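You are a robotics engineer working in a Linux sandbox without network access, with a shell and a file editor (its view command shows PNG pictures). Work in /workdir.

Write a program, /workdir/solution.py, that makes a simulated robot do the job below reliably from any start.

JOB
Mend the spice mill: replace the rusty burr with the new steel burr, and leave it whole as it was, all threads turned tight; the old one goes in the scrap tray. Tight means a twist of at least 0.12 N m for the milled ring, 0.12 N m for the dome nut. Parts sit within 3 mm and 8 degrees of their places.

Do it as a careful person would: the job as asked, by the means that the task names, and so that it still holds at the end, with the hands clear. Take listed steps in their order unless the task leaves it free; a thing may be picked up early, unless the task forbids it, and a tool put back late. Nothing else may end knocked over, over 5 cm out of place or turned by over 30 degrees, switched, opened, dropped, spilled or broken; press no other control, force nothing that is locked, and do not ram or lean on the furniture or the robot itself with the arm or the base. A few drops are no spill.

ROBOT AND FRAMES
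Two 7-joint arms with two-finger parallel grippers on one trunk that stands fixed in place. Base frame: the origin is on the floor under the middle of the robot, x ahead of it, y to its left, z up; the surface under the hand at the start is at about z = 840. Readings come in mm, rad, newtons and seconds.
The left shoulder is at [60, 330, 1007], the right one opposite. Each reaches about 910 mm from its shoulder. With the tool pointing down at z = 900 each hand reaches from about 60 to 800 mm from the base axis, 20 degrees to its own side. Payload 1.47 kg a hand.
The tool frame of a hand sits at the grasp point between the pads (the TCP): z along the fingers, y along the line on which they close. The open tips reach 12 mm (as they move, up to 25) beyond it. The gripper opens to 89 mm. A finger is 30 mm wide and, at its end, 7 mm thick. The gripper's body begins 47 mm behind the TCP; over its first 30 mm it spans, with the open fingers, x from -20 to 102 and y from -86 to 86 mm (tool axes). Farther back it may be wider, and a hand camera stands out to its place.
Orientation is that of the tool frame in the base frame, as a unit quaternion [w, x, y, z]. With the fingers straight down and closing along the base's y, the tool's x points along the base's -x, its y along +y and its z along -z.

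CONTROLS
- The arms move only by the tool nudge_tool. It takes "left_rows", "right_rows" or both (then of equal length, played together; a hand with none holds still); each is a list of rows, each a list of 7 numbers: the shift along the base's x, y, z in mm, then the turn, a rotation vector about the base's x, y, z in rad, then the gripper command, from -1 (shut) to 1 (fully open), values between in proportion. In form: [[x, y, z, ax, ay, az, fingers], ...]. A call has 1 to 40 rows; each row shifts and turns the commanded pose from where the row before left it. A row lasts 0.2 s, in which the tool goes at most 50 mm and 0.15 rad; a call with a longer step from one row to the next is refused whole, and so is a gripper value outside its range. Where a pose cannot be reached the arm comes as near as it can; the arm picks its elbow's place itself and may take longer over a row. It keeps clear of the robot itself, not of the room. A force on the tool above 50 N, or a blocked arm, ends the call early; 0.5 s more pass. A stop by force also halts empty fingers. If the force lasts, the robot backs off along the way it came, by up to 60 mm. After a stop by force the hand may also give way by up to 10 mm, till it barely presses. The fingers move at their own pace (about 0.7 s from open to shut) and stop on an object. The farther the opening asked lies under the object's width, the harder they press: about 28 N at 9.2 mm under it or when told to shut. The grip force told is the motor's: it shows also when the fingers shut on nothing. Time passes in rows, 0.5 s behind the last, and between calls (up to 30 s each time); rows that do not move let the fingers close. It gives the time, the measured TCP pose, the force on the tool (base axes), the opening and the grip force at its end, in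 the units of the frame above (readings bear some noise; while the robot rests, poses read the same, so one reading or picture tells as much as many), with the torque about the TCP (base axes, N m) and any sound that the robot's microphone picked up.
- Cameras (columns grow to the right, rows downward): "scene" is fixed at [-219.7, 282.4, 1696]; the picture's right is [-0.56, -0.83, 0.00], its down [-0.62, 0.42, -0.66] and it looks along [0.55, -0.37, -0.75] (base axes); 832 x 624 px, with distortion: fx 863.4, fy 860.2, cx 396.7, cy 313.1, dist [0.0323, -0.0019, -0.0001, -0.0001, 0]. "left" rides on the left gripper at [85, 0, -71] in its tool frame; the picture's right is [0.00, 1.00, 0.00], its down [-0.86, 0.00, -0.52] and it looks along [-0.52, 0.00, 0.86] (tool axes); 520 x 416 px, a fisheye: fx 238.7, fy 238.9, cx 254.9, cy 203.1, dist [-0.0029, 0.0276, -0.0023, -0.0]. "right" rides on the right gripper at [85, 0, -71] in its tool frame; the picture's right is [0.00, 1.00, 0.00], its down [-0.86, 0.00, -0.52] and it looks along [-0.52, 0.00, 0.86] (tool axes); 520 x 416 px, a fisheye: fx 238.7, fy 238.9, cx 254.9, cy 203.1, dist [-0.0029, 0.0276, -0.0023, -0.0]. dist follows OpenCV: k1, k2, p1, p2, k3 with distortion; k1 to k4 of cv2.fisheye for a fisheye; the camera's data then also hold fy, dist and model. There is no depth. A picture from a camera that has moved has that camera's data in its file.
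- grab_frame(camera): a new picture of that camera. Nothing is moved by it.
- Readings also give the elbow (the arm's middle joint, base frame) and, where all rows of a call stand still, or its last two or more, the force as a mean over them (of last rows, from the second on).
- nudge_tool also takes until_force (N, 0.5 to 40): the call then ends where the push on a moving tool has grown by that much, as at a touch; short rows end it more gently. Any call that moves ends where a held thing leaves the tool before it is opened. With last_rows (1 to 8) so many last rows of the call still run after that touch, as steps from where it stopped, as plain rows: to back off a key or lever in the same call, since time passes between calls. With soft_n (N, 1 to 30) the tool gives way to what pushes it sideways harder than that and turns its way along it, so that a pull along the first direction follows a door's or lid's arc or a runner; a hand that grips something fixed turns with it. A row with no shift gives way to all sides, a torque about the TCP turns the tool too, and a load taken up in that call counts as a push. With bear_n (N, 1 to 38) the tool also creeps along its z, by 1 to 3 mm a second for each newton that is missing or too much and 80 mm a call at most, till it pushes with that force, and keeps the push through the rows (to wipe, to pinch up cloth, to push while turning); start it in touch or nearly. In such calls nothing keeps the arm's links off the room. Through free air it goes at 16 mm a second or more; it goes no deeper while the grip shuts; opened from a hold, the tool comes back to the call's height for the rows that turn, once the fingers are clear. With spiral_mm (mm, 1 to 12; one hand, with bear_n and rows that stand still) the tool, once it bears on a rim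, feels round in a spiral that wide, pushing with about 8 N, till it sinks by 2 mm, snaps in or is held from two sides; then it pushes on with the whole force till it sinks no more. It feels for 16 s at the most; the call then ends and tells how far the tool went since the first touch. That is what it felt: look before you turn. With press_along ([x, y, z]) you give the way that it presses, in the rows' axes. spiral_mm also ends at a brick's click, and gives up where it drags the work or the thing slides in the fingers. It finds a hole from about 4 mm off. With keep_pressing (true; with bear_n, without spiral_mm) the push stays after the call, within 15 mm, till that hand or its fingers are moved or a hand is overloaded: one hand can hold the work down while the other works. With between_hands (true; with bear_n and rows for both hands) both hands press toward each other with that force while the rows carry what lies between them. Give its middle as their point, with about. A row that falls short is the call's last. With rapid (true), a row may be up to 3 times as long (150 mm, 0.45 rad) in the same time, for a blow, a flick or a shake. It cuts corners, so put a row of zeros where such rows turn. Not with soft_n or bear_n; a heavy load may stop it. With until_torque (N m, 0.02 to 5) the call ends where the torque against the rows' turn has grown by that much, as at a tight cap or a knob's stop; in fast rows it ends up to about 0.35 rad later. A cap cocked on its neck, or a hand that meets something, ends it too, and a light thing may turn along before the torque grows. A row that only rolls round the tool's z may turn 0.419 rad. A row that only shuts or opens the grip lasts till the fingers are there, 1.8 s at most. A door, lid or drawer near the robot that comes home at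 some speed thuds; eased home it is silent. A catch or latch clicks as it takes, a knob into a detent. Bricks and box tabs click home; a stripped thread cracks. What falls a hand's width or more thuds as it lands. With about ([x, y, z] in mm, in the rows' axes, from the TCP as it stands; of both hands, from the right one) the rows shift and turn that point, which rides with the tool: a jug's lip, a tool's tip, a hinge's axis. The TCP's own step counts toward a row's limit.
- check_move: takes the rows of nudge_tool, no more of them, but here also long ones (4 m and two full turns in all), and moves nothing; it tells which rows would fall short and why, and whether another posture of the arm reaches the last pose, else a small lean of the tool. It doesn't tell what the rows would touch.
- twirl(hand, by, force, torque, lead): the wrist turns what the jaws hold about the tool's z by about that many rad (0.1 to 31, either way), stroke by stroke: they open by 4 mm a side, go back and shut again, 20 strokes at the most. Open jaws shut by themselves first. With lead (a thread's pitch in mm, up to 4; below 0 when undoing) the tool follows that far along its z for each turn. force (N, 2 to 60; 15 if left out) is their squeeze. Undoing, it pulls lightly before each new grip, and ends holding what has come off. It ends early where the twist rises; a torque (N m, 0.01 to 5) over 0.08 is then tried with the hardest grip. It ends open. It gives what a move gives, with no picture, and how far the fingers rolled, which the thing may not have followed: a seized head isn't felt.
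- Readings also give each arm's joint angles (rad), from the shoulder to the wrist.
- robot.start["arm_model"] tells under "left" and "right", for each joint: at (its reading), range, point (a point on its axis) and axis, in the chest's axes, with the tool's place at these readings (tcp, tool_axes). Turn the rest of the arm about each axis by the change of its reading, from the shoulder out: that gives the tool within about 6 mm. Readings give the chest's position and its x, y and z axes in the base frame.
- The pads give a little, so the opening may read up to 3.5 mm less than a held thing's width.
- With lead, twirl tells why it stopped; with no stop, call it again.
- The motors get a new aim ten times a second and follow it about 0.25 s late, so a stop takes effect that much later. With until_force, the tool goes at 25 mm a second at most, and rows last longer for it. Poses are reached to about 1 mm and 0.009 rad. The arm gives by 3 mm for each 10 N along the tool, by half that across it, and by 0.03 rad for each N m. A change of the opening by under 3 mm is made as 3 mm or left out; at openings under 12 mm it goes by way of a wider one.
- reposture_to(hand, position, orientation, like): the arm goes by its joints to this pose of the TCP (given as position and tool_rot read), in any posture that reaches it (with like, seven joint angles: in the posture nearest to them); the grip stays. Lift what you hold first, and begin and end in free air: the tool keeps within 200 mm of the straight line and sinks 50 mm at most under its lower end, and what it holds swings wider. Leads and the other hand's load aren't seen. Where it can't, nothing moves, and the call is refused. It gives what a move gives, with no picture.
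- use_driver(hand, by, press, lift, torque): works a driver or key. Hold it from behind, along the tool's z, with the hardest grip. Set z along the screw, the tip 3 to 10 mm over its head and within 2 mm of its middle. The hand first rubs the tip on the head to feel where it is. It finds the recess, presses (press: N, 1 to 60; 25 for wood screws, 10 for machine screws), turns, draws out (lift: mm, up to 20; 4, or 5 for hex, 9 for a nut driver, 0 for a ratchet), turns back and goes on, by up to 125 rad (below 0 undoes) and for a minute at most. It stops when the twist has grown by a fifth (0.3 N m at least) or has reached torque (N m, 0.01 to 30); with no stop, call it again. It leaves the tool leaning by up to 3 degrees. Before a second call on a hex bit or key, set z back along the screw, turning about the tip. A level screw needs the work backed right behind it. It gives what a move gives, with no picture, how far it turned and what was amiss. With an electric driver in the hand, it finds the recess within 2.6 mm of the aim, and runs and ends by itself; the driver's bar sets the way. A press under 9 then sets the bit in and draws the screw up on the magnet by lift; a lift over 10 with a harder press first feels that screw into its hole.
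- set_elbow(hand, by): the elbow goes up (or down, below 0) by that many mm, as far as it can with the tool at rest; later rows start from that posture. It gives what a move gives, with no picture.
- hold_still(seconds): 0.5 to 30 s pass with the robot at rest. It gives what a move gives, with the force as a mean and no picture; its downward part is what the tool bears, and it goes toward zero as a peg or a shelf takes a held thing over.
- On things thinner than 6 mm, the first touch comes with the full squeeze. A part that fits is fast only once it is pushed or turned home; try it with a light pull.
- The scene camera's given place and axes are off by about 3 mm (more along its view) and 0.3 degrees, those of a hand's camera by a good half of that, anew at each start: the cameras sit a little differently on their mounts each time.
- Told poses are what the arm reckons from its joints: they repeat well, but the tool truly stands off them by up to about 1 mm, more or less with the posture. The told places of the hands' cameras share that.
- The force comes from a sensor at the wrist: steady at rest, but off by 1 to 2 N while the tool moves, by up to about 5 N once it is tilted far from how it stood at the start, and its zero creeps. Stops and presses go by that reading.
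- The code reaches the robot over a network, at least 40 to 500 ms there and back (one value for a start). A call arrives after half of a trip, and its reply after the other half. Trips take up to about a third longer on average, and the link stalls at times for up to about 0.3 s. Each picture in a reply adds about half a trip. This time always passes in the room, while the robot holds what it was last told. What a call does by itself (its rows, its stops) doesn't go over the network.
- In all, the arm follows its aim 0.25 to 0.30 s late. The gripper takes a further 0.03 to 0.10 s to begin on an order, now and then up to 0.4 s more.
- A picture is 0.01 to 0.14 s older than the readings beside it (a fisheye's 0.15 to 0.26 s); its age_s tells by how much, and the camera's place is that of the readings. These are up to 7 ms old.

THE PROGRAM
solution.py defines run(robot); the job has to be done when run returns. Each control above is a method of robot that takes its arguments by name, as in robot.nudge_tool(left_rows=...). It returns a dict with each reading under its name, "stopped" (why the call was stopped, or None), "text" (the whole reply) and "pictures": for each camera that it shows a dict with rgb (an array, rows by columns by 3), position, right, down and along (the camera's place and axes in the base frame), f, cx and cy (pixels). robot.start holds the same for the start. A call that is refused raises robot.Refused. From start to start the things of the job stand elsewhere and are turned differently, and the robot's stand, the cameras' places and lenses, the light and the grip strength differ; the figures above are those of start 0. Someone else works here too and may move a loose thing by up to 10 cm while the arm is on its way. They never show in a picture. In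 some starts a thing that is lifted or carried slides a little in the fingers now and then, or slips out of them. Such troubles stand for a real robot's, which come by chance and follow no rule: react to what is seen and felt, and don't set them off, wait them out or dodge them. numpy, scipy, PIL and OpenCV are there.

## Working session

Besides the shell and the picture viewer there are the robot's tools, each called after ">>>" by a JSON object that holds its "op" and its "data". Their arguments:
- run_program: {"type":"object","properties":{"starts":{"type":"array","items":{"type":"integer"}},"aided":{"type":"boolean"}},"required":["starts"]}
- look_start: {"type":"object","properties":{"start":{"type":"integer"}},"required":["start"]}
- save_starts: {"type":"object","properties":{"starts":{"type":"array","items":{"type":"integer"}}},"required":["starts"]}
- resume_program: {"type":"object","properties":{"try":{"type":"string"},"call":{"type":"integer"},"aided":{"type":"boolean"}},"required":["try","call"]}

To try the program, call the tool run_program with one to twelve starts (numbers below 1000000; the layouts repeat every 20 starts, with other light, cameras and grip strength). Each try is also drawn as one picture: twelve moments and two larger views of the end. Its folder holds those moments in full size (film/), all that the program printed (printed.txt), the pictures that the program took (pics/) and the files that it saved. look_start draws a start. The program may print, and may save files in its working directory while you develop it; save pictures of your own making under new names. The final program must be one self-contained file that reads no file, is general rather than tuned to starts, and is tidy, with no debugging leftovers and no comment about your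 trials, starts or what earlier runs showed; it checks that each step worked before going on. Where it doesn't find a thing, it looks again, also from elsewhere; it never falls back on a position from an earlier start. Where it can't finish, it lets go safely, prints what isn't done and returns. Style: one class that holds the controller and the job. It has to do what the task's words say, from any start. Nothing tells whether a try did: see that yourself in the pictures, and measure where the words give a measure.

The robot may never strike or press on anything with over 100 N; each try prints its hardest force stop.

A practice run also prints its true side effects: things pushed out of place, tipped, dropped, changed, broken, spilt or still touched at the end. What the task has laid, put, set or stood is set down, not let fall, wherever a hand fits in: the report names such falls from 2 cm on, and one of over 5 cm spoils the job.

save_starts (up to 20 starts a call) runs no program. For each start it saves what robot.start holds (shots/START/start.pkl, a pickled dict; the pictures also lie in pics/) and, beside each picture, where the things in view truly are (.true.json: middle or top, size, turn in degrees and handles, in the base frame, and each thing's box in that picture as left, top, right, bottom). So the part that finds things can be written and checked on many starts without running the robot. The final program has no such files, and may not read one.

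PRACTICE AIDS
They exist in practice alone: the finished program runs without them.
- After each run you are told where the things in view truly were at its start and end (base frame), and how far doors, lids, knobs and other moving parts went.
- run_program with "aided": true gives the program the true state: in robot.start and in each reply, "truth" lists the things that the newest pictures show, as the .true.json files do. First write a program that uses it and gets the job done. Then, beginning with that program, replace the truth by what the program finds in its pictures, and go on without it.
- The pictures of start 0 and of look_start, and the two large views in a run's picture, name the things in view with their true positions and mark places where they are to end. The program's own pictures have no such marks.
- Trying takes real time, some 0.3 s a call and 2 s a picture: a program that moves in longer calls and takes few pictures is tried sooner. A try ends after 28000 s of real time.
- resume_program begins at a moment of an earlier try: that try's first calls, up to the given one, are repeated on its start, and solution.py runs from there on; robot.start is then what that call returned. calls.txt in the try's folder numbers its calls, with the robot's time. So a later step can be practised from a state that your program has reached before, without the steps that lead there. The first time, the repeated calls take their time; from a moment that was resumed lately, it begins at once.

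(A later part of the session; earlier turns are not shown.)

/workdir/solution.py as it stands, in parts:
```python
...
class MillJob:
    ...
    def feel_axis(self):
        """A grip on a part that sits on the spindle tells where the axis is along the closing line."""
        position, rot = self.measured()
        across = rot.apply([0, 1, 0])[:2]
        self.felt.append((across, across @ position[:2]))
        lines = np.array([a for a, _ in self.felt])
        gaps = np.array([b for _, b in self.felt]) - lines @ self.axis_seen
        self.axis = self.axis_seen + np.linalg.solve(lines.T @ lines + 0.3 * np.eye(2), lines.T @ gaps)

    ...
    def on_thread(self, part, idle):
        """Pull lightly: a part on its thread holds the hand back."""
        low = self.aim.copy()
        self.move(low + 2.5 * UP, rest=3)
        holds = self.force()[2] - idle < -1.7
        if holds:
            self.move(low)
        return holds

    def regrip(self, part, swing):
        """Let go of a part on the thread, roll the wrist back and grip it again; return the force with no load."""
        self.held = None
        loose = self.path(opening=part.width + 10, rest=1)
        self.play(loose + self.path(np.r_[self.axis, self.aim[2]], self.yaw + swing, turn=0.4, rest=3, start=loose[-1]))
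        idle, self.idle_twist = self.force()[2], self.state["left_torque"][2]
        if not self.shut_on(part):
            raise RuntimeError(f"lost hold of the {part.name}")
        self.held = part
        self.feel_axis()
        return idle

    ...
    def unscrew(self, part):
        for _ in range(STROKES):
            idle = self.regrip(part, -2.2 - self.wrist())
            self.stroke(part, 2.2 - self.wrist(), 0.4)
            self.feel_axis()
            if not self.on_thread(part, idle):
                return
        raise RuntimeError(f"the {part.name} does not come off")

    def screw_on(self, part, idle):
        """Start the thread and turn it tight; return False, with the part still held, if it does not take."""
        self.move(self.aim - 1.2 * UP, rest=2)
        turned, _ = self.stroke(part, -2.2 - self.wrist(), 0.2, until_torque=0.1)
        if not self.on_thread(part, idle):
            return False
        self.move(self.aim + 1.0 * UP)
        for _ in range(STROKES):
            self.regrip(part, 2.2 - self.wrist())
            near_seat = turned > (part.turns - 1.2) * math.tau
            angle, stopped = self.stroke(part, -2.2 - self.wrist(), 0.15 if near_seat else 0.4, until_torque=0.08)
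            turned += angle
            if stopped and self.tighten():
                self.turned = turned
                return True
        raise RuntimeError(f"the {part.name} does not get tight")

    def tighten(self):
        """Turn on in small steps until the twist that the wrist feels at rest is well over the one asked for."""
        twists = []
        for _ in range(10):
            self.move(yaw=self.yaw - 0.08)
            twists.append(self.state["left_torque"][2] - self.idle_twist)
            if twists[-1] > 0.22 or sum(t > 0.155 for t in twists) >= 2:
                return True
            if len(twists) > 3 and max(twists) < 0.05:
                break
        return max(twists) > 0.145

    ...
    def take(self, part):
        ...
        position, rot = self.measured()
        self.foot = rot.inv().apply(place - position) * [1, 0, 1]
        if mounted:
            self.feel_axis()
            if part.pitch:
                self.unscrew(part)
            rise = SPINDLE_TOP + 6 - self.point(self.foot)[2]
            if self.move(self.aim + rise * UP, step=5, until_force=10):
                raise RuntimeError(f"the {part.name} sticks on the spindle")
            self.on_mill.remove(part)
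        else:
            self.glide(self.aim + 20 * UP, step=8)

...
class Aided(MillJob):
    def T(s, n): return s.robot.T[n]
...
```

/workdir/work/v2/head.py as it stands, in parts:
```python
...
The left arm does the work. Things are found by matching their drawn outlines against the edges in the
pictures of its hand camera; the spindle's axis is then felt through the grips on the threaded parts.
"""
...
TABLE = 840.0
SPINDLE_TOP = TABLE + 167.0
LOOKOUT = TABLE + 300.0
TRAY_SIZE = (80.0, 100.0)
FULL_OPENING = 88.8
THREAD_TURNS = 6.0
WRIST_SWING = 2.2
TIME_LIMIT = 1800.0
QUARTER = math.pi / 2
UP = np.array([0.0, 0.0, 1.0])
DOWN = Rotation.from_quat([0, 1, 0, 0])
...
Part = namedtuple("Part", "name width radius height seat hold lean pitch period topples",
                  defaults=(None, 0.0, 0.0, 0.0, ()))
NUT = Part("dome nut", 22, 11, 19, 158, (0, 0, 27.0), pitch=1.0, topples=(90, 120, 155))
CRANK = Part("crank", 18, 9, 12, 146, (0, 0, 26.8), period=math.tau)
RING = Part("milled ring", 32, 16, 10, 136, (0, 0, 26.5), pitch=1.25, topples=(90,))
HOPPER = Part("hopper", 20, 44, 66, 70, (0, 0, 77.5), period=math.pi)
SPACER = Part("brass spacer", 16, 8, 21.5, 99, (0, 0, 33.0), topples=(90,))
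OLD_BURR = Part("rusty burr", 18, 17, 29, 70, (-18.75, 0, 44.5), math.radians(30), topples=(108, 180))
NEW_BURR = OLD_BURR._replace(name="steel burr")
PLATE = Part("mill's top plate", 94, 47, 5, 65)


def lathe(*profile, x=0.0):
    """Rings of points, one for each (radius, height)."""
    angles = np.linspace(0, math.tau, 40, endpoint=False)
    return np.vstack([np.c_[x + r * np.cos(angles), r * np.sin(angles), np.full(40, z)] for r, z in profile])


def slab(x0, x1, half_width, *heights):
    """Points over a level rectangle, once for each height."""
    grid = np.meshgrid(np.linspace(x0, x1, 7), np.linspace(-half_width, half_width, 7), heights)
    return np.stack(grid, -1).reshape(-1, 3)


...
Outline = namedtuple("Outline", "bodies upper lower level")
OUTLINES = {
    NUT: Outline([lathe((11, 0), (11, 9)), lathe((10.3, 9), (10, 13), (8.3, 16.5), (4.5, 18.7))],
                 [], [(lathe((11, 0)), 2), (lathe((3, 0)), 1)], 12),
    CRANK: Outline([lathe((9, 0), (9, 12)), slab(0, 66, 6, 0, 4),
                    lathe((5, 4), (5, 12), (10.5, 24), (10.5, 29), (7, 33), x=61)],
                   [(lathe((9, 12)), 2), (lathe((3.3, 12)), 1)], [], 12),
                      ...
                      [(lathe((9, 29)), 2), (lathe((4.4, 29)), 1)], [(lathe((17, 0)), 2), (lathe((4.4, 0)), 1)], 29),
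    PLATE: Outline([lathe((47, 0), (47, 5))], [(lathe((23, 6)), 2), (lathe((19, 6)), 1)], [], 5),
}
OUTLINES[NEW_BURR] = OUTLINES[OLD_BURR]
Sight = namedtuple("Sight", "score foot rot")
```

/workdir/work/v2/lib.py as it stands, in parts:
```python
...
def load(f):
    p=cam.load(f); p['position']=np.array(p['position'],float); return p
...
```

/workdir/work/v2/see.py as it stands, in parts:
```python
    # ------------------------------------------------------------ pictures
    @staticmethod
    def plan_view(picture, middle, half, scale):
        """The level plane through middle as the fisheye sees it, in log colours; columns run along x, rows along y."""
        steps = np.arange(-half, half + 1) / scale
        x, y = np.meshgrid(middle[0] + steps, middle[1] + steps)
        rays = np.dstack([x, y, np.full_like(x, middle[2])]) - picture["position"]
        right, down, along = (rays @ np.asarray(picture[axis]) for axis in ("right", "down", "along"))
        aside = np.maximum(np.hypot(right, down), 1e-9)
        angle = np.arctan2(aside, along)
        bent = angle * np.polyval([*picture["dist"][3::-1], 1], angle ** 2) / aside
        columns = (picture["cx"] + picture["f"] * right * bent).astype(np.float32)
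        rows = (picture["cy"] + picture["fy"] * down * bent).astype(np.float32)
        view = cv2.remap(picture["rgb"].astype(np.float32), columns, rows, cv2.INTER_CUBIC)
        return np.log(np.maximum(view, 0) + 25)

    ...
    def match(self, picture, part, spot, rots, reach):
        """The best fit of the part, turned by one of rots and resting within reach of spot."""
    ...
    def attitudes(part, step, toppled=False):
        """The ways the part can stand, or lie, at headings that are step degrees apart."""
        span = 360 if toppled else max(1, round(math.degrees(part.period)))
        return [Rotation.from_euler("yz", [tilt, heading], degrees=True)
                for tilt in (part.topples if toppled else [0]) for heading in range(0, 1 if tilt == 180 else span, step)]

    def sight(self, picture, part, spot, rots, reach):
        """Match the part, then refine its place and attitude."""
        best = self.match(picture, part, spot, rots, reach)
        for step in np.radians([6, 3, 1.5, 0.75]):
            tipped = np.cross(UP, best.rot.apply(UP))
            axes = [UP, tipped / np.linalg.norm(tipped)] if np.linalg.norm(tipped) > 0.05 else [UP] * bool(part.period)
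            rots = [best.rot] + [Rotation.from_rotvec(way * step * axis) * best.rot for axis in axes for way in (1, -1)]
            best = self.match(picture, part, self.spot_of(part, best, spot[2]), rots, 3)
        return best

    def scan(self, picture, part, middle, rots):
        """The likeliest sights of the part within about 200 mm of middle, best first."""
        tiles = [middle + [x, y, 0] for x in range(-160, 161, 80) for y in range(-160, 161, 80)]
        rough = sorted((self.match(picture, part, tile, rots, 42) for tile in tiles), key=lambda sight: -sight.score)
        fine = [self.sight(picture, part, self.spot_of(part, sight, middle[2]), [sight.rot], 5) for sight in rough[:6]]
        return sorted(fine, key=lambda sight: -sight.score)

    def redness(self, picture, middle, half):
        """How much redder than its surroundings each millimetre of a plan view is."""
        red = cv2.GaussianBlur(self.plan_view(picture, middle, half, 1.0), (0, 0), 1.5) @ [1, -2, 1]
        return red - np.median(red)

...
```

```bash
cd /workdir/work/v2; python - <<'E'
s=open('head.py').read()
s=s.replace('PLATE: Outline([lathe((47, 0), (47, 5))], [(lathe((23, 6)), 2), (lathe((19, 6)), 1)], [], 5),\n','PLATE: Outline([lathe((47, 0), (47, 4.5))], [(lathe((22.5, 12)), 2), (lathe((19, 12)), 1)], [], 5),\n    TRAY: Outline([np.array([p for p in slab(-49, 49, 39, 22) if abs(p[0]) == 49 or abs(p[1]) == 39])], [], [], 15),\n')
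s=s.replace('PLATE = Part("mill\'s top plate", 94, 47, 5, 65)\n','PLATE = Part("mill", 94, 47, 5, 65)\nTRAY = Part("scrap tray", 80, 64, 22, 0)\n')
s=s.replace('TRAY_SIZE = (80.0, 100.0)\n','')
s=s.replace('LOOKOUT = TABLE + 300.0\n','LOOKOUT = TABLE + 300.0\nPIN_HEIGHT = 10.0\nKNOB_REACH = 61.0\n')
s=s.replace('TIME_LIMIT = 1800.0\n','GOOD_MATCH = 0.53\nTIME_LIMIT = 1800.0\n').replace('x=61)','x=KNOB_REACH)')
s=s.rstrip('\n')+'''
MILL_BODY = np.vstack([slab(-65, 65, 65, 20, 65), lathe(*((4, z) for z in range(71, 168, 12)))])


'''
open('head.py','w').write(s)
s=open('see.py').read()
s=s[:s.index('    def redness')]+'''    def rusty(self, picture, part, sight):
        warmth = self.plan_view(picture, self.middle_of(part, sight), 150, 1.0) @ [1, -1, 0]
        return warmth[142:159, 142:159].mean() > np.median(warmth) + 0.12

    def tray_in(self, picture, middle):
        """The tray, if a red oblong of its size is in view."""
        red = cv2.GaussianBlur(self.plan_view(picture, np.r_[middle, TABLE + 15], 250, 1.0), (0, 0), 1.5) @ [1, -2, 1]
        mask = (red > np.median(red) + 0.5).astype(np.uint8)
        for contour in cv2.findContours(mask, cv2.RETR_EXTERNAL, cv2.CHAIN_APPROX_SIMPLE)[0]:
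            centre, sides, heading = cv2.minAreaRect(contour)
            if np.abs(np.sort(sides) - [80, 100]).max() < 14 and cv2.contourArea(contour) > 0.6 * np.prod(sides):
                rot = Rotation.from_euler("z", heading + 90 * (sides[0] < sides[1]), degrees=True)
                return Sight(1.0, np.r_[middle + centre - 250, TABLE], rot)
        return None

    def room_in(self, picture, middle, half):
        """For each point of a plan view with 2 mm to the pixel: how far bare table reaches around it."""
        view = self.plan_view(picture, np.r_[middle, TABLE], half, 0.5)
        view = cv2.medianBlur(cv2.morphologyEx(view, cv2.MORPH_CLOSE, np.ones((3, 3))), 5)
        colour = view - view.mean(2, keepdims=True)
        odd = np.linalg.norm(colour - np.median(colour, (0, 1)), axis=2) > 0.15
        steep = cv2.morphologyEx(view, cv2.MORPH_GRADIENT, np.ones((3, 3))).max(2) > 0.2
        return 2 * cv2.distanceTransform((~(odd | steep)).astype(np.uint8), cv2.DIST_L2, 5)

'''
s=s.replace('''    @staticmethod
    def spot_of(part, sight, floor):
        return np.r_[(sight.foot + sight.rot.apply(UP) * part.height / 2)[:2], floor]
''','''    @staticmethod
    def middle_of(part, sight):
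        return sight.foot + sight.rot.apply(UP) * part.height / 2

    @staticmethod
    def heading_of(rot):
        x, y, _ = rot.apply([1, 0, 0])
        return math.atan2(y, x)
''')
s=s.replace('self.spot_of(part, best, spot[2])','np.r_[self.middle_of(part, best)[:2], spot[2]]')
s=s.replace('''        fine = [self.sight(picture, part, self.spot_of(part, sight, middle[2]), [sight.rot], 5) for sight in rough[:6]]
''','''        fine = [self.sight(picture, part, np.r_[self.middle_of(part, sight)[:2], middle[2]], [sight.rot], 5)
                for sight in rough[:8]]
''')
open('see.py','w').write(s)
E
cat > arm.py <<'E'
class MillJob:
    def __init__(self, robot):
        self.robot = robot
        self.state = dict(robot.start)
        self.deadline = self.state["clock"] + TIME_LIMIT
        self.opening = self.state["left_width"]
        self.camera_shift = np.zeros(3)
        self.axis = self.axis_seen = np.array([420.0, -40.0])
        self.felt = []
        self.on_mill = dict.fromkeys((OLD_BURR, SPACER, HOPPER, RING, CRANK, NUT), 0.0)   # part: height over its seat
        self.loose = {}                                                                   # thing: its last sight
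        self.headings = {}                                                                # keyed part: as it was found
        self.held = self.foot = self.twist = None
        self.take_measured_pose()

    # ------------------------------------------------------------ the arm
    @staticmethod
    def orientation(yaw, lean):
        return Rotation.from_euler("z", yaw) * DOWN * Rotation.from_euler("y", lean)

    def measured(self):
        w, x, y, z = self.state["left_tool_rot"]
        return np.array(self.state["left_position"], float), Rotation.from_quat([x, y, z, w])

    def wrist(self):
        return self.state["left_joint angles"][6]

    def weight(self):
        return self.state.get("left_mean force", self.state["left_force"])[2]

    def point(self, in_tool):
        position, rot = self.measured()
        return position + rot.apply(in_tool)

    def tcp_for(self, in_tool, place, yaw, lean):
        return np.asarray(place, float) - self.orientation(yaw, lean).apply(in_tool)

    def take_measured_pose(self):
        self.aim, rot = self.measured()
        self.aim_rot = rot
        ahead, across, _ = rot.as_matrix().T
        yaw = math.atan2(-across[0], across[1])
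        self.yaw = yaw + math.tau * round((self.wrist() + 3.0 - yaw) / math.tau)
        self.lean = math.asin(ahead[2])

    def rows(self, poses):
        """The steps from the commanded pose through poses of (position, yaw, lean, opening)."""
        rows, last, last_rot = [], self.aim, self.aim_rot
        for position, yaw, lean, opening in poses:
            rot = self.orientation(yaw, lean)
            turn = (rot * last_rot.inv()).as_rotvec()
            rows.append([float(v) for v in (*(position - last).round(6), *turn.round(8), 2 * opening / FULL_OPENING - 1)])
            last, last_rot = position, rot
        return rows

    def play(self, poses, **options):
        """Go through the poses; return why the arm stopped, if it did."""
        for first in range(0, len(poses), 40):
            if self.state["clock"] > self.deadline:
                raise RuntimeError("the time is up")
            batch = poses[first:first + 40]
            reply = self.robot.nudge_tool(left_rows=self.rows(batch), **options)
            self.state.pop("left_mean force", None)
            self.state.update(reply)
            self.aim, self.yaw, self.lean, self.opening = batch[-1]
            self.aim_rot = self.orientation(self.yaw, self.lean)
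            if reply["stopped"] or "bear_n" in options:
                self.take_measured_pose()
            if self.held and self.state["left_width"] < self.held.width - 5:
                raise InterruptedError(f"the {self.held.name} slipped out of the fingers")
            if reply["stopped"]:
                return reply["stopped"]
        return None

    def path(self, position=None, yaw=None, lean=None, opening=None, step=40.0, turn=0.3, rest=0, start=None):
        """Poses along a straight line from the commanded pose (or from start), with rest still ones at the end."""
        start = start or (self.aim, self.yaw, self.lean, self.opening)
        end = [a if b is None else b for a, b in zip(start, (position, yaw, lean, opening))]
        shift, swing, tip = np.asarray(end[0], float) - start[0], end[1] - start[1], end[2] - start[2]
        if max(abs(start[2]), abs(end[2])) > 0.03 or np.linalg.norm(shift) * turn > 0.5 * abs(swing):
            turn = min(turn, 0.135)
        count = max(1, math.ceil(max(np.linalg.norm(shift) / step, math.hypot(swing, tip) / turn)))
        shares = [i / count for i in range(1, count + 1)] + [1.0] * rest
        return [(start[0] + s * shift, start[1] + s * swing, start[2] + s * tip, min(end[3], FULL_OPENING)) for s in shares]

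    def move(self, position=None, yaw=None, lean=None, opening=None, step=40.0, turn=0.3, rest=0, **options):
        return self.play(self.path(position, yaw, lean, opening, step, turn, rest), **options)

    def glide(self, position=None, yaw=None, lean=None, opening=None, step=40.0):
        """A move through free air, which has to arrive."""
        if self.move(position, yaw, lean, opening, step) or np.linalg.norm(self.measured()[0] - self.aim) > 6:
            raise RuntimeError("the arm is hindered on its way")

    def clear_height(self):
        """The TCP height at which the fingers, and what they hold, pass over the mill."""
        hanging = -self.aim_rot.apply(self.foot)[2] if self.held else 0
        return SPINDLE_TOP + (12 if CRANK in self.on_mill else 0) + max(hanging, 30) + 18

    def rise(self):
        if self.aim[2] < self.clear_height() - 1:
            self.glide(np.r_[self.aim[:2], self.clear_height()], step=30)

    def travel(self, position, yaw, lean, opening=None):
        """Up, across and down to the pose; a short step is made directly."""
        if np.linalg.norm((position - self.aim)[:2]) > 20 or math.hypot(yaw - self.yaw, lean - self.lean) > 0.2:
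            self.rise()
            self.glide(np.r_[position[:2], max(self.clear_height(), position[2])], yaw, lean, opening)
        if np.linalg.norm(position - self.aim) > 0.1 or opening not in (None, self.opening):
            self.glide(position, yaw, lean, opening)

    def reaches(self, position, yaw, lean):
        height = max(self.clear_height(), position[2])
        start, end = np.r_[self.aim[:2], max(height, self.aim[2])], np.r_[position[:2], height]
        poses = [(start + s * (end - start), self.yaw + s * (yaw - self.yaw), self.lean + s * (lean - self.lean), self.opening)
                 for s in np.linspace(0, 1, 7)]
        reply = self.robot.check_move(left_rows=self.rows(poses + [(position, yaw, lean, self.opening)]))
        return "every row is in reach" in reply["text"]

    def centre(self, in_tool, xy):
        """Correct the aim until a point that rides with the tool stands over xy."""
        for _ in range(2):
            error = xy - self.point(in_tool)[:2]
            if np.linalg.norm(error) < 0.55:
                break
            self.move(self.aim + np.r_[error * (1 - 0.4 / np.linalg.norm(error)), 0])

    def shut_on(self, part):
        self.move(opening=0, rest=1)
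        if abs(self.state["left_width"] - part.width + 0.4) < 2.5:
            self.held = part
        return self.held is not None

    def release(self):
        self.held = None
        self.move(opening=self.state["left_width"] + 12, rest=1)

    def put_right_arm_aside(self):
        shift = np.array([330.0, -580.0, TABLE + 390]) - self.state["right_position"]
        count = math.ceil(np.linalg.norm(shift) / 40)
        reply = self.robot.nudge_tool(right_rows=[[*map(float, shift / count), 0, 0, 0, 1]] * count)
        if reply["stopped"]:
            raise RuntimeError("the right arm is hindered on its way")

    # ------------------------------------------------------------ keeping the hand off other things
    def surroundings(self, part):
        """Points on everything known, but for the part itself."""
        things = {p: Sight(1, self.seat_of(p), Rotation.from_euler("z", self.headings.get(p, 0))) for p in self.on_mill}
        things.update(self.loose)
        points = [sight.foot + sight.rot.apply(np.vstack(OUTLINES[p].bodies)) for p, sight in things.items() if p != part]
        return np.vstack(points + [np.r_[self.axis, TABLE] + Rotation.from_euler("z", self.headings[HOPPER]).apply(MILL_BODY)])

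    def gap(self, points, position, yaw, lean, opening):
        """How near the fingers, the gripper's body and the wrist come to the points."""
        points = self.orientation(yaw, lean).inv().apply(points - position)
        boxes = [((-15, -opening / 2 - 10, -47), (15, opening / 2 + 10, 25)),
                 ((-20, -86, -77), (102, 86, -47)), ((-45, -60, -250), (102, 60, -77))]
        return min(np.linalg.norm(points - np.clip(points, low, high), axis=1).min() for low, high in boxes)

    def stance(self, part, place, in_tool, lean, opening, yaws):
        """The yaw, among yaws, at which the hand best reaches a place and stays off the other things."""
        points = self.surroundings(part)
        merits = {yaw: min(self.gap(points, self.tcp_for(in_tool, place, yaw, lean), yaw, lean, opening), 20)
                  - 1.5 * abs(yaw - QUARTER) for yaw in yaws}
        for yaw in sorted(merits, key=merits.get, reverse=True):
            if self.reaches(self.tcp_for(in_tool, place, yaw, lean), yaw, lean):
                return yaw
        return None

E
cat > job.py <<'E'
    # ------------------------------------------------------------ finding things
    def picture(self):
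        self.move(rest=1)
        picture = dict(self.robot.grab_frame(camera="left")["pictures"]["left"])
        picture["position"] = np.asarray(picture["position"]) + self.measured()[1].apply(self.camera_shift)
        return picture

    def overviews(self, first):
        """(middle, picture) from high over first, then from over the rest of the table around the mill."""
        around = [self.axis + (x, y) for x in (-70, 70) for y in (-100, 40, 200, 360)]
        for middle in [first] + sorted(around, key=lambda xy: np.linalg.norm(xy - first)):
            lean = self.lean if self.held else 0
            yaw = next((yaw for yaw in (QUARTER, math.pi) if self.reaches(np.r_[middle, LOOKOUT], yaw, lean)), None)
            if yaw:
                self.travel(np.r_[middle, LOOKOUT], yaw, lean, None if self.held else FULL_OPENING)
                yield middle, self.picture()

    def seat_of(self, part):
        return np.r_[self.axis, TABLE + part.seat + self.on_mill.get(part, 0)]

    def mill_mark(self):
        return HOPPER if HOPPER in self.on_mill else PLATE

    def mill_from_above(self, xy, yaw=QUARTER):
        """Look straight down on the mill at xy: the picture, and the sight of its hopper or plate."""
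        self.travel(np.r_[xy, SPINDLE_TOP + 70], yaw, 0, 60)
        picture, mark = self.picture(), self.mill_mark()
        floors = [TABLE + mark.seat + lifted for lifted in ([0, PIN_HEIGHT] if mark is HOPPER else [0])]
        sights = [self.sight(picture, mark, np.r_[xy, floor], self.attitudes(mark, 12), 15) for floor in floors]
        return picture, max(sights, key=lambda sight: sight.score)

    def mill_leads(self):
        yield self.axis
        for middle, picture in self.overviews(self.axis):
            mark = self.mill_mark()
            yield self.scan(picture, mark, np.r_[middle, TABLE + mark.seat], self.attitudes(mark, 15))[0].foot[:2]

    def watch_mill(self):
        """Look at the mill, follow it if it has moved, and return the picture and the sight."""
        for xy in self.mill_leads():
            picture, sight = self.mill_from_above(xy)
            if sight.score > GOOD_MATCH and np.linalg.norm(sight.foot[:2] - xy) > 6:
                picture, sight = self.mill_from_above(sight.foot[:2])
            if sight.score > GOOD_MATCH:
                if np.linalg.norm(sight.foot[:2] - self.axis) > (1.3 if HOPPER in self.on_mill else 2.2):
                    self.axis, self.axis_seen, self.felt = sight.foot[:2], sight.foot[:2], []
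                if HOPPER in self.on_mill:
                    self.on_mill[HOPPER] = round(sight.foot[2] - TABLE - HOPPER.seat)
                return picture, sight
        raise RuntimeError("the mill is not to be seen")

    def calibrate(self, sight):
        """The hand camera sits a little off its told place: shift it so that the sight falls on the axis."""
        error = self.axis - sight.foot[:2]
        if sight.score > GOOD_MATCH and np.linalg.norm(error) < 7:
            self.camera_shift += self.measured()[1].inv().apply(np.r_[error, 0])

    def fits(self, part, picture, sight):
        """Whether the sight is really of this part, and not of another thing that looks like it."""
        others = [self.middle_of(p, s) for p, s in self.loose.items() if p not in (part, TRAY)]
        if any(np.linalg.norm((self.middle_of(part, sight) - other)[:2]) < 15 for other in others):
            return False
        if np.abs(sight.foot[:2] - self.axis).max() < 60:
            return False
        return part not in (OLD_BURR, NEW_BURR) or self.rusty(picture, part, sight) == (part is OLD_BURR)

    def floor_under(self, xy):
        tray = self.loose.get(TRAY)
        inside = tray and (np.abs(tray.rot.inv().apply(np.r_[xy, TABLE] - tray.foot)[:2]) < [47, 37]).all()
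        return np.r_[xy, TABLE + (4 if inside else 0)]

    def inspect(self, part, xy):
        """Look closely for a loose part near xy."""
        for _ in range(3):
            spot, distance = self.floor_under(xy), (0, 0, part.height + 65)
            yaw = self.stance(part, spot, distance, 0, 60, YAWS)
            if yaw is None:
                return None
            self.travel(self.tcp_for(distance, spot, yaw, 0), yaw, 0, 60)
            picture = self.picture()
            sight = self.sight(picture, part, spot, self.attitudes(part, 8), 20)
            if sight.score < GOOD_MATCH or not self.fits(part, picture, sight):
                return None
            xy, last = self.middle_of(part, sight)[:2], xy
            if np.linalg.norm(xy - last) < 6:
                return sight
        return None

    def leads(self, part):
        """Places where a loose part may be, the likeliest first."""
        first = self.axis + (0, 130)
        if part in self.loose:
            first = self.middle_of(part, self.loose[part])[:2]
            yield first
        for middle, picture in self.overviews(first):
            sights = self.scan(picture, part, np.r_[middle, TABLE], self.attitudes(part, 12))
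            for sight in [s for s in sights if s.score > 0.5 and self.fits(part, picture, s)][:2]:
                yield self.middle_of(part, sight)[:2]

    def find(self, part):
        for xy in self.leads(part):
            sight = self.inspect(part, xy)
            if sight:
                self.loose[part] = sight
                return sight
        raise RuntimeError(f"the {part.name} is not to be seen")

    def find_tray(self):
        first = self.loose[TRAY].foot[:2] + (0, 90) if TRAY in self.loose else self.axis + (0, 220)
        for middle, picture in self.overviews(first):
            sight = self.tray_in(picture, middle)
            if sight:
                self.loose[TRAY] = sight
                return sight
        raise RuntimeError("the scrap tray is not to be seen")

    def locate(self, part):
        if part not in self.on_mill:
            return self.find(part)
        picture, sight = self.watch_mill()
        if part is CRANK:
            sight = self.sight(picture, CRANK, self.seat_of(CRANK), self.attitudes(CRANK, 6), 4)
        return Sight(sight.score, self.seat_of(part), sight.rot)

    def free_spot(self, part):
        """Bare table beside the mill, with room for the part and the fingers."""
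        middle, picture = next(self.overviews(self.axis + (0, 330)))
        room = self.room_in(picture, middle, 100)
        points = self.surroundings(part)[:, :2]
        knob = KNOB_REACH * np.array([math.cos(self.headings[CRANK]), math.sin(self.headings[CRANK])])

        def merit(xy):
            gaps = []
            for centre in [xy, xy + knob] if part is CRANK else [xy]:
                column, row = np.clip(np.round((centre - middle) / 2 + 100).astype(int), 0, 200)
                gaps += [room[row, column], np.linalg.norm(points - centre, axis=1).min()]
            return min(min(gaps) - part.radius, 50) - 0.03 * np.linalg.norm(xy - self.axis)

        best = max((self.axis + (x, y) for x in range(-120, 91, 10) for y in range(200, 471, 10)), key=merit)
        if merit(best) < 15:
            raise RuntimeError(f"there is no room for the {part.name}")
        return np.r_[best, TABLE]

    def survey(self):
        """Find the mill, how its keyed parts point, the tray and the spare burr."""
        self.put_right_arm_aside()
        picture = dict(self.robot.start["pictures"]["left"])
        picture["position"] = np.asarray(picture["position"])
        sight = self.scan(picture, HOPPER, self.seat_of(HOPPER), self.attitudes(HOPPER, 15))[0]
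        if sight.score > GOOD_MATCH:
            self.axis = self.axis_seen = sight.foot[:2]
        _, front = self.watch_mill()
        if self.reaches(self.aim, 3 * QUARTER, 0):
            _, back = self.mill_from_above(self.axis, 3 * QUARTER)
            if back.score > GOOD_MATCH:
                self.axis = self.axis_seen = (front.foot[:2] + back.foot[:2]) / 2
                self.calibrate(back)
        self.headings = {part: self.heading_of(self.locate(part).rot) for part in (HOPPER, CRANK)}
        self.find_tray()
        self.find(NEW_BURR)

    # ------------------------------------------------------------ threads
    def feel_axis(self):
        """A grip on a part that sits on the spindle tells where the axis is along the closing line."""
        position, rot = self.measured()
        across = rot.apply([0, 1, 0])[:2]
        self.felt = self.felt[-9:] + [(across, across @ position[:2])]
        lines = np.array([line for line, _ in self.felt])
        gaps = np.array([offset for _, offset in self.felt]) - lines @ self.axis_seen
        self.axis = self.axis_seen + np.linalg.solve(lines.T @ lines + 0.3 * np.eye(2), lines.T @ gaps)

    def on_thread(self, idle):
        """Pull lightly: a part on its thread holds the hand back."""
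        low = self.aim
        self.move(low + 2.5 * UP, rest=3)
        holds = self.weight() - idle < -1.7
        if holds:
            self.move(low)
        return holds

    def regrip(self, part, wrist):
        """Let go of a part on its thread, roll the wrist and grip it anew; return the readings with no load."""
        self.held = None
        loose = self.path(opening=part.width + 10, rest=1)
        tcp = self.seat_of(part) + (part.hold[2] - 0.3) * UP
        self.play(loose + self.path(tcp, self.yaw + wrist - self.wrist(), turn=0.4, rest=3, start=loose[-1]))
        idle = self.weight(), self.state["left_torque"][2]
        if not self.shut_on(part):
            raise RuntimeError(f"the {part.name} is not where it was on the spindle")
        self.foot = np.array(part.hold)
        self.feel_axis()
        return idle

    def stroke(self, part, wrist, turn, **options):
        """Turn the held part along its thread until the wrist stands at that angle; return why it stopped."""
        before, swing = self.yaw, wrist - self.wrist()
        tcp = np.r_[self.axis, self.aim[2] + part.pitch * swing / math.tau]
        stopped = self.move(tcp, before + swing, turn=turn, rest=2, **options)
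        raised = self.on_mill[part] + part.pitch * (self.yaw - before) / math.tau
        self.on_mill[part] = float(np.clip(raised, 0, part.pitch * THREAD_TURNS))
        return stopped

    def unscrew(self, part):
        for _ in range(16):
            idle, _ = self.regrip(part, -WRIST_SWING)
            self.stroke(part, WRIST_SWING, 0.4)
            self.feel_axis()
            if self.on_mill[part] > part.pitch * (THREAD_TURNS - 0.3) and not self.on_thread(idle):
                return
        raise RuntimeError(f"the {part.name} does not come off")

    def start_thread(self, part, idle):
        """Turn the part back on the thread's end, then forward under a light push; return whether it took."""
        self.on_mill[part] = part.pitch * THREAD_TURNS
        self.move(self.aim + 0.5 * UP)
        self.move(np.r_[self.axis, self.aim[2]], self.yaw + WRIST_SWING - self.wrist(), turn=0.4)
        self.move(self.aim - 1.7 * UP, rest=2)
        self.stroke(part, -WRIST_SWING, 0.2, until_torque=0.1)
        if self.on_thread(idle):
            return True
        del self.on_mill[part]
        return False

    def screw_on(self, part):
        for _ in range(16):
            _, idle_twist = self.regrip(part, WRIST_SWING)
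            near_seat = self.on_mill[part] < 1.2 * part.pitch
            if self.stroke(part, -WRIST_SWING, 0.15 if near_seat else 0.4, until_torque=0.08):
                if self.wrist() < -1.6:
                    _, idle_twist = self.regrip(part, 0)
                if self.tighten(idle_twist):
                    return
        raise RuntimeError(f"the {part.name} does not get tight")

    def tighten(self, idle_twist):
        """Turn on in small steps until the twist that the wrist feels at rest is well over the one asked for."""
        twists = []
        for _ in range(13):
            self.move(yaw=self.yaw - 0.08)
            twists.append(self.state["left_torque"][2] - idle_twist)
            if twists[-1] > 0.22 or sum(twist > 0.165 for twist in twists) >= 2:
                return True
            if len(twists) > 3 and max(twists) < 0.05:
                break
        return max(twists) > 0.135

    # ------------------------------------------------------------ taking and putting
    def grip_yaws(self, part, sight):
        """Keyed parts are taken across their bar, round ones from any side."""
        if part.period:
            yaw = self.heading_of(sight.rot) % math.pi
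            return [yaw + turns * math.pi for turns in (0, 1) if 0.7 < yaw + turns * math.pi < 5.6]
        return [QUARTER] if part in self.on_mill else YAWS

    def grip(self, part, sight, shunned):
        """Close the fingers on the part where it was seen; return whether they hold it."""
        mounted, opening = part in self.on_mill, part.width + 14
        yaws = self.grip_yaws(part, sight)
        fresh = [yaw for yaw in yaws if all(abs(yaw - other) > 0.6 for other in shunned)] or yaws
        yaw = min(yaws) if mounted else self.stance(part, sight.foot, part.hold, part.lean, opening, fresh)
        if yaw is None:
            raise RuntimeError(f"the {part.name} is out of reach")
        shunned.append(yaw)
        goal = self.tcp_for(part.hold, sight.foot, yaw, part.lean)
        depth = SPINDLE_TOP - sight.foot[2] if mounted and part.lean else 14 if part is HOPPER else part.height
        self.travel(goal + (depth + 6) * UP, yaw, part.lean, opening)
        self.centre(part.hold, sight.foot[:2])
        if not self.move(np.r_[self.aim[:2], goal[2]], step=5, until_force=6):
            self.centre(part.hold, sight.foot[:2])
            if self.shut_on(part):
                position, rot = self.measured()
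                self.foot = rot.inv().apply(sight.foot - position) * [1, 0, 1]
                self.twist = self.heading_of(sight.rot) - yaw
                return True
            self.move(opening=opening, rest=1)
        self.glide(np.r_[self.aim[:2], goal[2] + depth + 6], step=15)
        return False

    def take(self, part):
        shunned = []
        for _ in range(5):
            if self.grip(part, self.locate(part), shunned):
                break
            if part in self.on_mill and len(shunned) > 1:
                del self.on_mill[part]
        else:
            raise RuntimeError(f"the fingers get no hold of the {part.name}")
        if part not in self.on_mill:
            del self.loose[part]
            self.glide(self.aim + 20 * UP, step=8)
            return
        self.feel_axis()
        if part.pitch:
            self.unscrew(part)
        if self.move(self.aim + (SPINDLE_TOP + 8 - self.point(self.foot)[2]) * UP, step=5, until_force=10):
            raise RuntimeError(f"the {part.name} sticks on the spindle")
        del self.on_mill[part]

    def set_down(self, spot):
        """Stand the held part on the spot; return False, still holding it, if something else is met there."""
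        part = self.held
        yaw = self.yaw if part.period else QUARTER if part.lean else float(np.clip(self.yaw, QUARTER, 3 * QUARTER))
        self.travel(self.tcp_for(self.foot, spot + 32 * UP, yaw, part.lean), yaw, part.lean)
        touched = self.move(self.aim - 18 * UP, step=5, until_force=4) or self.move(self.aim - 20 * UP, step=2, until_force=3)
        foot = self.point(self.foot)
        if not touched or foot[2] > spot[2] + 12:
            self.rise()
            return False
        self.loose[part] = Sight(1.0, np.r_[foot[:2], spot[2]], Rotation.from_euler("z", yaw + self.twist))
        self.release()
        self.glide(self.aim + 40 * UP, step=20)
        return True

    def thread_onto_spindle(self):
        """Lower the held part over the spindle, and feel round for it if the part comes to rest too high."""
        part = self.held
        goal = TABLE + part.seat + part.pitch * THREAD_TURNS
        self.centre(self.foot, self.axis)
        for attempt in range(5):
            self.move(self.aim + (goal - 5 - self.point(self.foot)[2]) * UP, step=2.5, until_force=3.5)
            short = self.point(self.foot)[2] - goal
            if short < ((1.5 if part is NUT else 4) if attempt == 0 else 12):
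                return True
            self.move(rest=3, bear_n=6, spiral_mm=2.5, press_along=[0, 0, -1])
        return False

    def fit(self):
        """Put the held part in its place on the mill; return whether it sits there."""
        part, yaw = self.held, QUARTER
        if part.period:
            yaw = (self.headings[part] - self.twist - 0.6) % math.tau + 0.6
        self.travel(self.tcp_for(self.foot, np.r_[self.axis, SPINDLE_TOP + 12], yaw, part.lean), yaw, part.lean)
        self.move(rest=3)
        idle = self.weight()
        if not self.thread_onto_spindle() or part.pitch and not self.start_thread(part, idle):
            self.move(self.aim + (SPINDLE_TOP + 12 - self.point(self.foot)[2]) * UP, step=5, until_force=10)
            self.park(self.free_spot(part))
            self.watch_mill()
            return False
        self.on_mill.setdefault(part, 0.0)
        if part.pitch:
            self.screw_on(part)
        self.release()
        self.glide(np.r_[self.aim[:2], self.clear_height()], step=15)
        self.watch_mill()
        return self.on_mill[part] <= 1.5 * part.pitch

    def park(self, spot):
        for _ in range(3):
            if self.set_down(spot):
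                return True
            self.loose[HOPPER._replace(name="obstacle")] = Sight(1.0, spot, Rotation.identity())
            spot = self.free_spot(self.held)
        raise RuntimeError(f"the {self.held.name} cannot be set down")

    def scrap(self):
        """Stand the held part in the tray; return whether it is seen there."""
        part = self.held
        if not any(self.set_down(self.floor_under(self.find_tray().foot[:2])) for _ in range(3)):
            raise RuntimeError(f"the {part.name} cannot be set down in the tray")
        self.find_tray()
        return self.floor_under(self.find(part).foot[:2])[2] > TABLE

    def after_slip(self):
        """Note where the part has gone: back down the spindle, or to the table under the hand."""
        part, foot = self.held, self.point(self.foot)
        self.held = None
        self.move(opening=part.width + 14, rest=6)
        if np.linalg.norm(foot[:2] - self.axis) < 8:
            self.on_mill.setdefault(part, part.pitch * THREAD_TURNS)
        else:
            self.on_mill.pop(part, None)
            self.loose[part] = Sight(0.0, np.r_[foot[:2], TABLE], Rotation.identity())
        self.glide(np.r_[self.aim[:2], max(self.aim[2], self.clear_height())], step=15)

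    def carry(self, part, put):
        """Take the part and put it, until it is where it belongs."""
        for _ in range(4):
            try:
                self.take(part)
                if put():
                    return
            except InterruptedError as trouble:
                print(f"{trouble}; taking it again")
                self.after_slip()
        raise RuntimeError(f"the {part.name} does not get to its place")

    # ------------------------------------------------------------ the job
    def take_off(self, part):
        spot = self.free_spot(part)
        self.carry(part, lambda: self.park(spot))

    def steps(self):
        yield "find the mill, the tray and the steel burr", self.survey
        yield "take off the dome nut", lambda: self.take_off(NUT)
        yield "set the camera by the spindle", lambda: self.calibrate(self.mill_from_above(self.axis)[1])
        for part in (CRANK, RING, HOPPER, SPACER):
            yield f"take off the {part.name}", lambda part=part: self.take_off(part)
        yield "put the rusty burr in the scrap tray", lambda: self.carry(OLD_BURR, self.scrap)
        for part in (NEW_BURR, SPACER, HOPPER, RING, CRANK, NUT):
            yield f"fit the {part.name}", lambda part=part: self.carry(part, self.fit)

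    def withdraw(self):
        """Set down whatever is still held, and take the hand up and away."""
        self.deadline = self.state["clock"] + 120
        try:
            if self.held and self.held not in self.on_mill:
                self.park(self.free_spot(self.held))
        except (RuntimeError, InterruptedError, self.robot.Refused) as trouble:
            print(trouble)
            self.held = None
            self.move(np.r_[self.aim[:2], TABLE], step=5, until_force=4)
        self.release()
        self.move(np.r_[self.aim[:2], LOOKOUT], step=20)

    def run(self):
        steps = list(self.steps())
        try:
            while steps:
                steps[0][1]()
                steps.pop(0)
            print("The mill is whole again with the steel burr; the rusty burr is in the scrap tray.")
        except (RuntimeError, InterruptedError, self.robot.Refused) as trouble:
            print(f"Stopped, as {trouble}. Not done: {'; '.join(name for name, _ in steps)}.")
        self.withdraw()
E
sed -i 's/^UP = np.array/YAWS = [math.radians(degrees) for degrees in range(90, 316, 15)] + [math.radians(60)]\nUP = np.array/' head.py
cat > tail.py <<'E'


def run(robot):
    MillJob(robot).run()
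E
cat > dev.py <<'E'


import json, traceback, re, sys
SHORT = {'dome nut': 'dome nut', 'crank': 'mill crank', 'milled ring': 'milled ring', 'hopper': 'mill hopper', 'brass spacer': 'brass spacer', 'rusty burr': 'rusty burr', 'steel burr': 'new steel burr', 'mill': 'spice mill base', 'scrap tray': 'scrap tray'}
class Spy:
    def __init__(s, robot):
        s.r = robot; s.start = robot.start; s.Refused = robot.Refused; s.T = {}; s.n = 0; s.f = open('log.txt', 'w'); s.pics = []; s.clock = 0
        s.truth(robot.start); s.gf = [0]
    def truth(s, rep):
        for t in rep.get('truth', []) or []:
            if 'centre' in t and t['name'] != 'walnut': s.T[t['name']] = t
    def tstr(s, part):
        t = s.T.get(SHORT.get(part.name))
        return '' if t is None else 'TRUE %s y%d t%d z%s' % ([int(v) for v in t['centre'][:2]], t['yaw'], t['tilt'], int(t['foot_top_z'][0]))
    def log(s, *a):
        print(*a, file=s.f); s.f.flush()
    def __getattr__(s, name):
        def f(**kw):
            if s.n > 2000: raise SystemError('call limit')
            rep = getattr(s.r, name)(**kw); s.n += 1; s.truth(rep); s.clock = rep.get('clock', s.clock)
            fr = sys._getframe(1); names = []
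            while fr and len(names) < 3:
                if fr.f_code.co_name not in ('play', 'move', 'glide', '<lambda>', 'picture', '<genexpr>', 'wrap'): names.append(fr.f_code.co_name)
                fr = fr.f_back
            if name == 'grab_frame':
                s.pics.append(dict(n=s.n, cam=kw['camera'], tag='<'.join(names), T={k: [v['centre'], v['yaw'], v['tilt'], v['foot_top_z']] for k, v in s.T.items() if 'yaw' in v and 'tilt' in v}))
                json.dump(s.pics, open('pics_truth.json', 'w'))
                s.log(s.n, s.clock, 'PIC', len(s.pics) - 1, '<'.join(names))
            elif name == 'check_move':
                if 'every row is in reach' not in rep['text']: s.log(s.n, 'CHECK', '<'.join(names), rep['text'][:200].replace('\n', ' | '))
            elif 'left_position' in rep:
                extra = [l for l in rep['text'].split('\n') if not re.match(r'(left|right)[_ ](position|tool_rot|force|mean|torque|width|grasp|joint|elbow)|clock|chest', l)]
                ex = ' | '.join(extra).replace('the force on the tool changed by as much as was asked', 'FORCE').replace("; the commanded pose now lies on the row's line, as far along as the tool got", '').replace('; the commanded pose is now the measured one', '').replace(' (left hand)', '')
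                q = rep['left_joint angles']; s.gf.append(rep['left_grasp_force'])
                s.log(s.n, s.clock, '<'.join(names[:2]), 'p', *rep['left_position'], 'F', *np.round(rep.get('left_mean force', rep['left_force']), 1), 'tz', rep['left_torque'][2], 'w', rep['left_width'], 'q', round(q[0], 2), round(q[6], 2), ex[:260])
                if 'spiral_mm' in kw: print('spiral', s.n, end='; ')
            return rep
        return f

def show(v):
    if isinstance(v, Sight): return 'S(%.2f %s h%.1f t%.0f)' % (v.score, v.foot.round(1), math.degrees(MillJob.heading_of(v.rot)), math.degrees(math.acos(np.clip(v.rot.apply(UP)[2], -1, 1))))
    if isinstance(v, Part): return v.name
    if isinstance(v, dict): return 'pic'
    if isinstance(v, (list, tuple)): return '[' + ' '.join(show(x) for x in v[:4]) + ']'
    if isinstance(v, np.ndarray): return str(v.round(1)) if v.size < 5 else 'arr'
    if isinstance(v, float): return '%.2f' % v
    return str(v) if isinstance(v, (bool, int, type(None), np.bool_)) else '.'
def traced(name):
    fn = getattr(MillJob, name)
    def wrap(s, *a, **k):
        try: r = fn(s, *a, **k)
        except Exception as e:
            s.robot.log('   ##', name, 'RAISED', repr(e))
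            if name == 'carry' or name == 'survey': s.robot.log(traceback.format_exc())
            raise
        part = next((x for x in a if isinstance(x, Part)), s.held)
        s.robot.log('   ##', name, *[show(x) for x in a[:3]], '->', show(r), 'axis', s.axis.round(1), s.robot.tstr(part) if part else s.robot.tstr(PLATE), 'shift %s' % s.camera_shift.round(1) if name == 'calibrate' else '')
        return r
    setattr(MillJob, name, wrap)
for _n in 'sight scan mill_from_above calibrate inspect find_tray locate free_spot stance grip tighten start_thread thread_onto_spindle set_down carry survey after_slip rusty stand_up'.split():
    if hasattr(MillJob, _n) and _n != 'sight': traced(_n)

def run(robot):
    spy = Spy(robot); job = MillJob(spy)
    try:
        job.run(); print('END', spy.clock, spy.n, 'gf', max(spy.gf))
    except Exception as e:
        print('CRASH', spy.n, spy.clock, repr(e)); spy.log(traceback.format_exc())
E
cat > build.sh <<'E'
cd /workdir/work/v2; cat head.py arm.py see.py job.py ${@:-tail.py} > /workdir/solution.py; python -m pyflakes /workdir/solution.py 2>/dev/null; python -c "import ast;ast.parse(open('/workdir/solution.py').read())"; wc -l /workdir/solution.py
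E
grep -n "obstacle" job.py; sh build.sh dev.py
```

```text
352:            self.loose[HOPPER._replace(name="obstacle")] = Sight(1.0, spot, Rotation.identity())
861 /workdir/solution.py
```

```bash
cd /workdir/runs; grep -h "## in" 017_start*/log.txt 015_start*/log.txt | awk '{n=$3" "$4; v=$5; if($3=="new"){n="burr";v=$6}; a[n]=a[n]" "v} END{for(k in a) print k":"a[k]}'; grep -h "spiral" 017_start*/log.txt | cut -c1-200 | head; grep -h "fit<carry.*felt\|fit<carry.*sank\|fit<carry.*went" 017_start*/log.txt | cut -c1-330 | head
```

```text
dome nut: 0.1 -0.5 -0.1 -0.1 0.3 0.2 -0.1 0.0 0.4 -0.5 -0.3 -0.5
burr: 0.0 0.4 -0.4 56.5 -0.8 -0.0 -0.2 0.3 -0.2 -0.0 0.1 -0.2 0.2 0.0
brass spacer: 0.1 -0.1 19.8 -1.2 -0.5 41.7 -0.6 -0.1 0.1 -0.3 -0.5 0.0 -0.1 -0.0 0.1
mill crank: -0.1 10.9 -0.9 -0.1 -0.2 19.1 -0.2 0.0 18.6 -0.4 18.5 -0.6 0.1 -0.1 0.2 -0.1
mill hopper: 0.1 7.4 6.9 6.2 6.0 5.6 5.3 18.7 -0.9 35.6 8.8 -0.4 0.2 0.1 0.3 -0.2 4.8 4.5 4.2 3.1 0.3 -0.2 -0.4 -0.1
milled ring: 0.3 -1.0 -0.5 0.4 -0.0 0.2 0.1 -0.3 0.6 0.0 -0.1 0.0
   ## spiral mill hopper 6.9 hop [420, -79] y-90 t0 z910 foot [419.9 -79.8 916.9] axis [419.73 -80.25]
   ## spiral mill hopper 6.2 hop [420, -80] y-90 t0 z910 foot [420.4 -80.2 916.2] axis [419.73 -80.25]
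   ## spiral mill hopper 6.0 hop [420, -79] y-90 t0 z910 foot [420.2 -80.1 916. ] axis [419.73 -80.25]
   ## spiral mill hopper 5.6 hop [421, -80] y-90 t0 z910 foot [420.  -80.2 915.6] axis [419.73 -80.25]
   ## spiral mill hopper 5.3 hop [420, -79] y-90 t0 z910 foot [420.4 -80.2 915.3] axis [419.73 -80.25]
   ## spiral mill hopper 4.9 hop [421, -80] y-90 t0 z910 foot [419.8 -80.6 914.9] axis [419.73 -80.25]
   ## spiral brass spacer -1.2 spacer [470, 20] y-90 t0 z939 foot [470.3  19.6 937.8] axis [469.95  20.5 ]
   ## spiral mill hopper -1.0 hop [470, 20] y-90 t0 z910 foot [469.7  20.  909. ] axis [469.95  20.5 ]
   ## spiral mill crank -0.9 crank [470, -13] y-90 t0 z986 foot [470.5  19.7 985.1] axis [469.95  20.5 ]
   ## spiral new steel burr -0.8 new [370, -80] y-122 t0 z910 foot [370.1 -81.1 909.2] axis [370.02 -79.58]
274 477.7 fit<carry p 419.4 -79.3 994.7 F -0.6 -0.1 3.0 tz 0.0 w 20.0 q 2.93 -0.21 the left tool went since the first touch: [-1.0, 0.7, -0.3] | stopped in row 4: it sank and bears again, or is held from two sides
276 483.8 fit<carry p 420.7 -80.1 994.0 F 0.4 0.5 3.1 tz 0.0 w 20.0 q 2.95 -0.23 the left tool went since the first touch: [1.0, -0.4, -0.5] | stopped in row 4: it sank and bears again, or is held from two sides
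278 489.3 fit<carry p 419.4 -79.3 993.8 F -0.4 1.4 3.1 tz -0.09 w 20.0 q 2.93 -0.23 the left tool went since the first touch: [-1.0, 1.0, -0.2] | stopped in row 4: it sank and bears again, or is held from two sides
280 496.1 fit<carry p 420.4 -80.0 993.4 F 0.7 1.0 3.0 tz -0.01 w 20.0 q 2.94 -0.24 the left tool went since the first touch: [1.1, -0.2, -0.4] | stopped in row 4: it sank and bears again, or is held from two sides
282 501.6 fit<carry p 419.5 -79.3 993.1 F -0.3 1.1 3.0 tz -0.02 w 20.0 q 2.92 -0.24 the left tool went since the first touch: [-0.9, 0.9, -0.1] | stopped in row 4: it sank and bears again, or is held from two sides
284 508.3 fit<carry p 420.6 -80.3 992.7 F 0.5 0.4 3.1 tz -0.02 w 20.0 q 2.95 -0.26 the left tool went since the first touch: [1.1, -0.9, -0.5] | stopped in row 4: it sank and bears again, or is held from two sides
258 444.0 fit<carry p 470.6 19.4 972.2 F -0.4 -2.3 3.2 tz -0.01 w 15.9 q 1.79 -1.28 the left tool went since the first touch: [0.6, -0.2, -0.2] | stopped in row 4: it sank and bears again, or is held from two sides
279 484.1 fit<carry p 470.5 20.5 986.8 F -0.6 -1.8 0.9 tz -0.01 w 20.0 q 1.78 -1.24 the left tool went since the first touch: [0.7, -0.5, -0.4] | stopped in row 4: it sank and bears again, or is held from two sides
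356 641.0 fit<carry p 470.6 20.5 1011.9 F -0.7 -2.1 3.8 tz -0.02 w 18.0 q 1.73 -1.16 the left tool went since the first touch: [0.5, -0.2, -0.3] | stopped in row 4: it sank and bears again, or is held from two sides
230 471.7 fit<carry p 370.5 -75.7 957.3 F 0.9 -2.6 2.2 tz 0.05 w 17.6 q 0.85 -1.19 the left tool went since the first touch: [0.8, -0.9, -0.7] | stopped in row 4: it sank and bears again, or is held from two sides
```

```bash
cd /workdir/work/v2; python - <<'E'
s=open('job.py').read()
s=s.replace('''            if short < ((1.5 if part is NUT else 4) if attempt == 0 else 12):
                return True
            self.move(rest=3, bear_n=6, spiral_mm=2.5, press_along=[0, 0, -1])
''','''            if short < (9 if attempt else 1.5 if part is NUT else 4):
                return True
            if part is HOPPER and attempt % 2 and short < PIN_HEIGHT + 9:
                swings = 0.06 * np.sin(np.linspace(0, math.tau, 17))
                self.play([(self.aim, self.yaw + swing, 0, 0) for swing in swings], bear_n=4)
            else:
                self.move(rest=3, bear_n=6, spiral_mm=2.5, press_along=[0, 0, -1])
''')
s=s.replace('''        for _ in range(3):
            if self.set_down(spot):
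                return True
            self.loose[HOPPER._replace(name="obstacle")] = Sight(1.0, spot, Rotation.identity())
            spot = self.free_spot(self.held)
''','''        taken = []
        for _ in range(3):
            if self.set_down(spot):
                return True
            taken.append(spot)
            spot = self.free_spot(self.held, taken)
''')
s=s.replace('def free_spot(self, part):','def free_spot(self, part, taken=()):').replace("points = self.surroundings(part)[:, :2]\n","points = np.vstack([self.surroundings(part), *taken])[:, :2]\n")
s=s.replace('''            lean = self.lean if self.held else 0
            yaw = next((yaw for yaw in (QUARTER, math.pi) if self.reaches(np.r_[middle, LOOKOUT], yaw, lean)), None)
            if yaw:
                self.travel(np.r_[middle, LOOKOUT], yaw, lean, None if self.held else FULL_OPENING)
''','''            position, lean = np.r_[middle, self.clear_height() if self.held else LOOKOUT], self.lean if self.held else 0
            yaw = next((yaw for yaw in (QUARTER, math.pi) if self.reaches(position, yaw, lean)), None)
            if yaw:
                self.travel(position, yaw, lean, None if self.held else FULL_OPENING)
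''')
open('job.py','w').write(s)
E
cat > short.py <<'E'
_steps = MillJob.steps
MillJob.steps = lambda s: list(_steps(s))[:1]
E
sh build.sh dev.py short.py
```

```text
868 /workdir/solution.py
```

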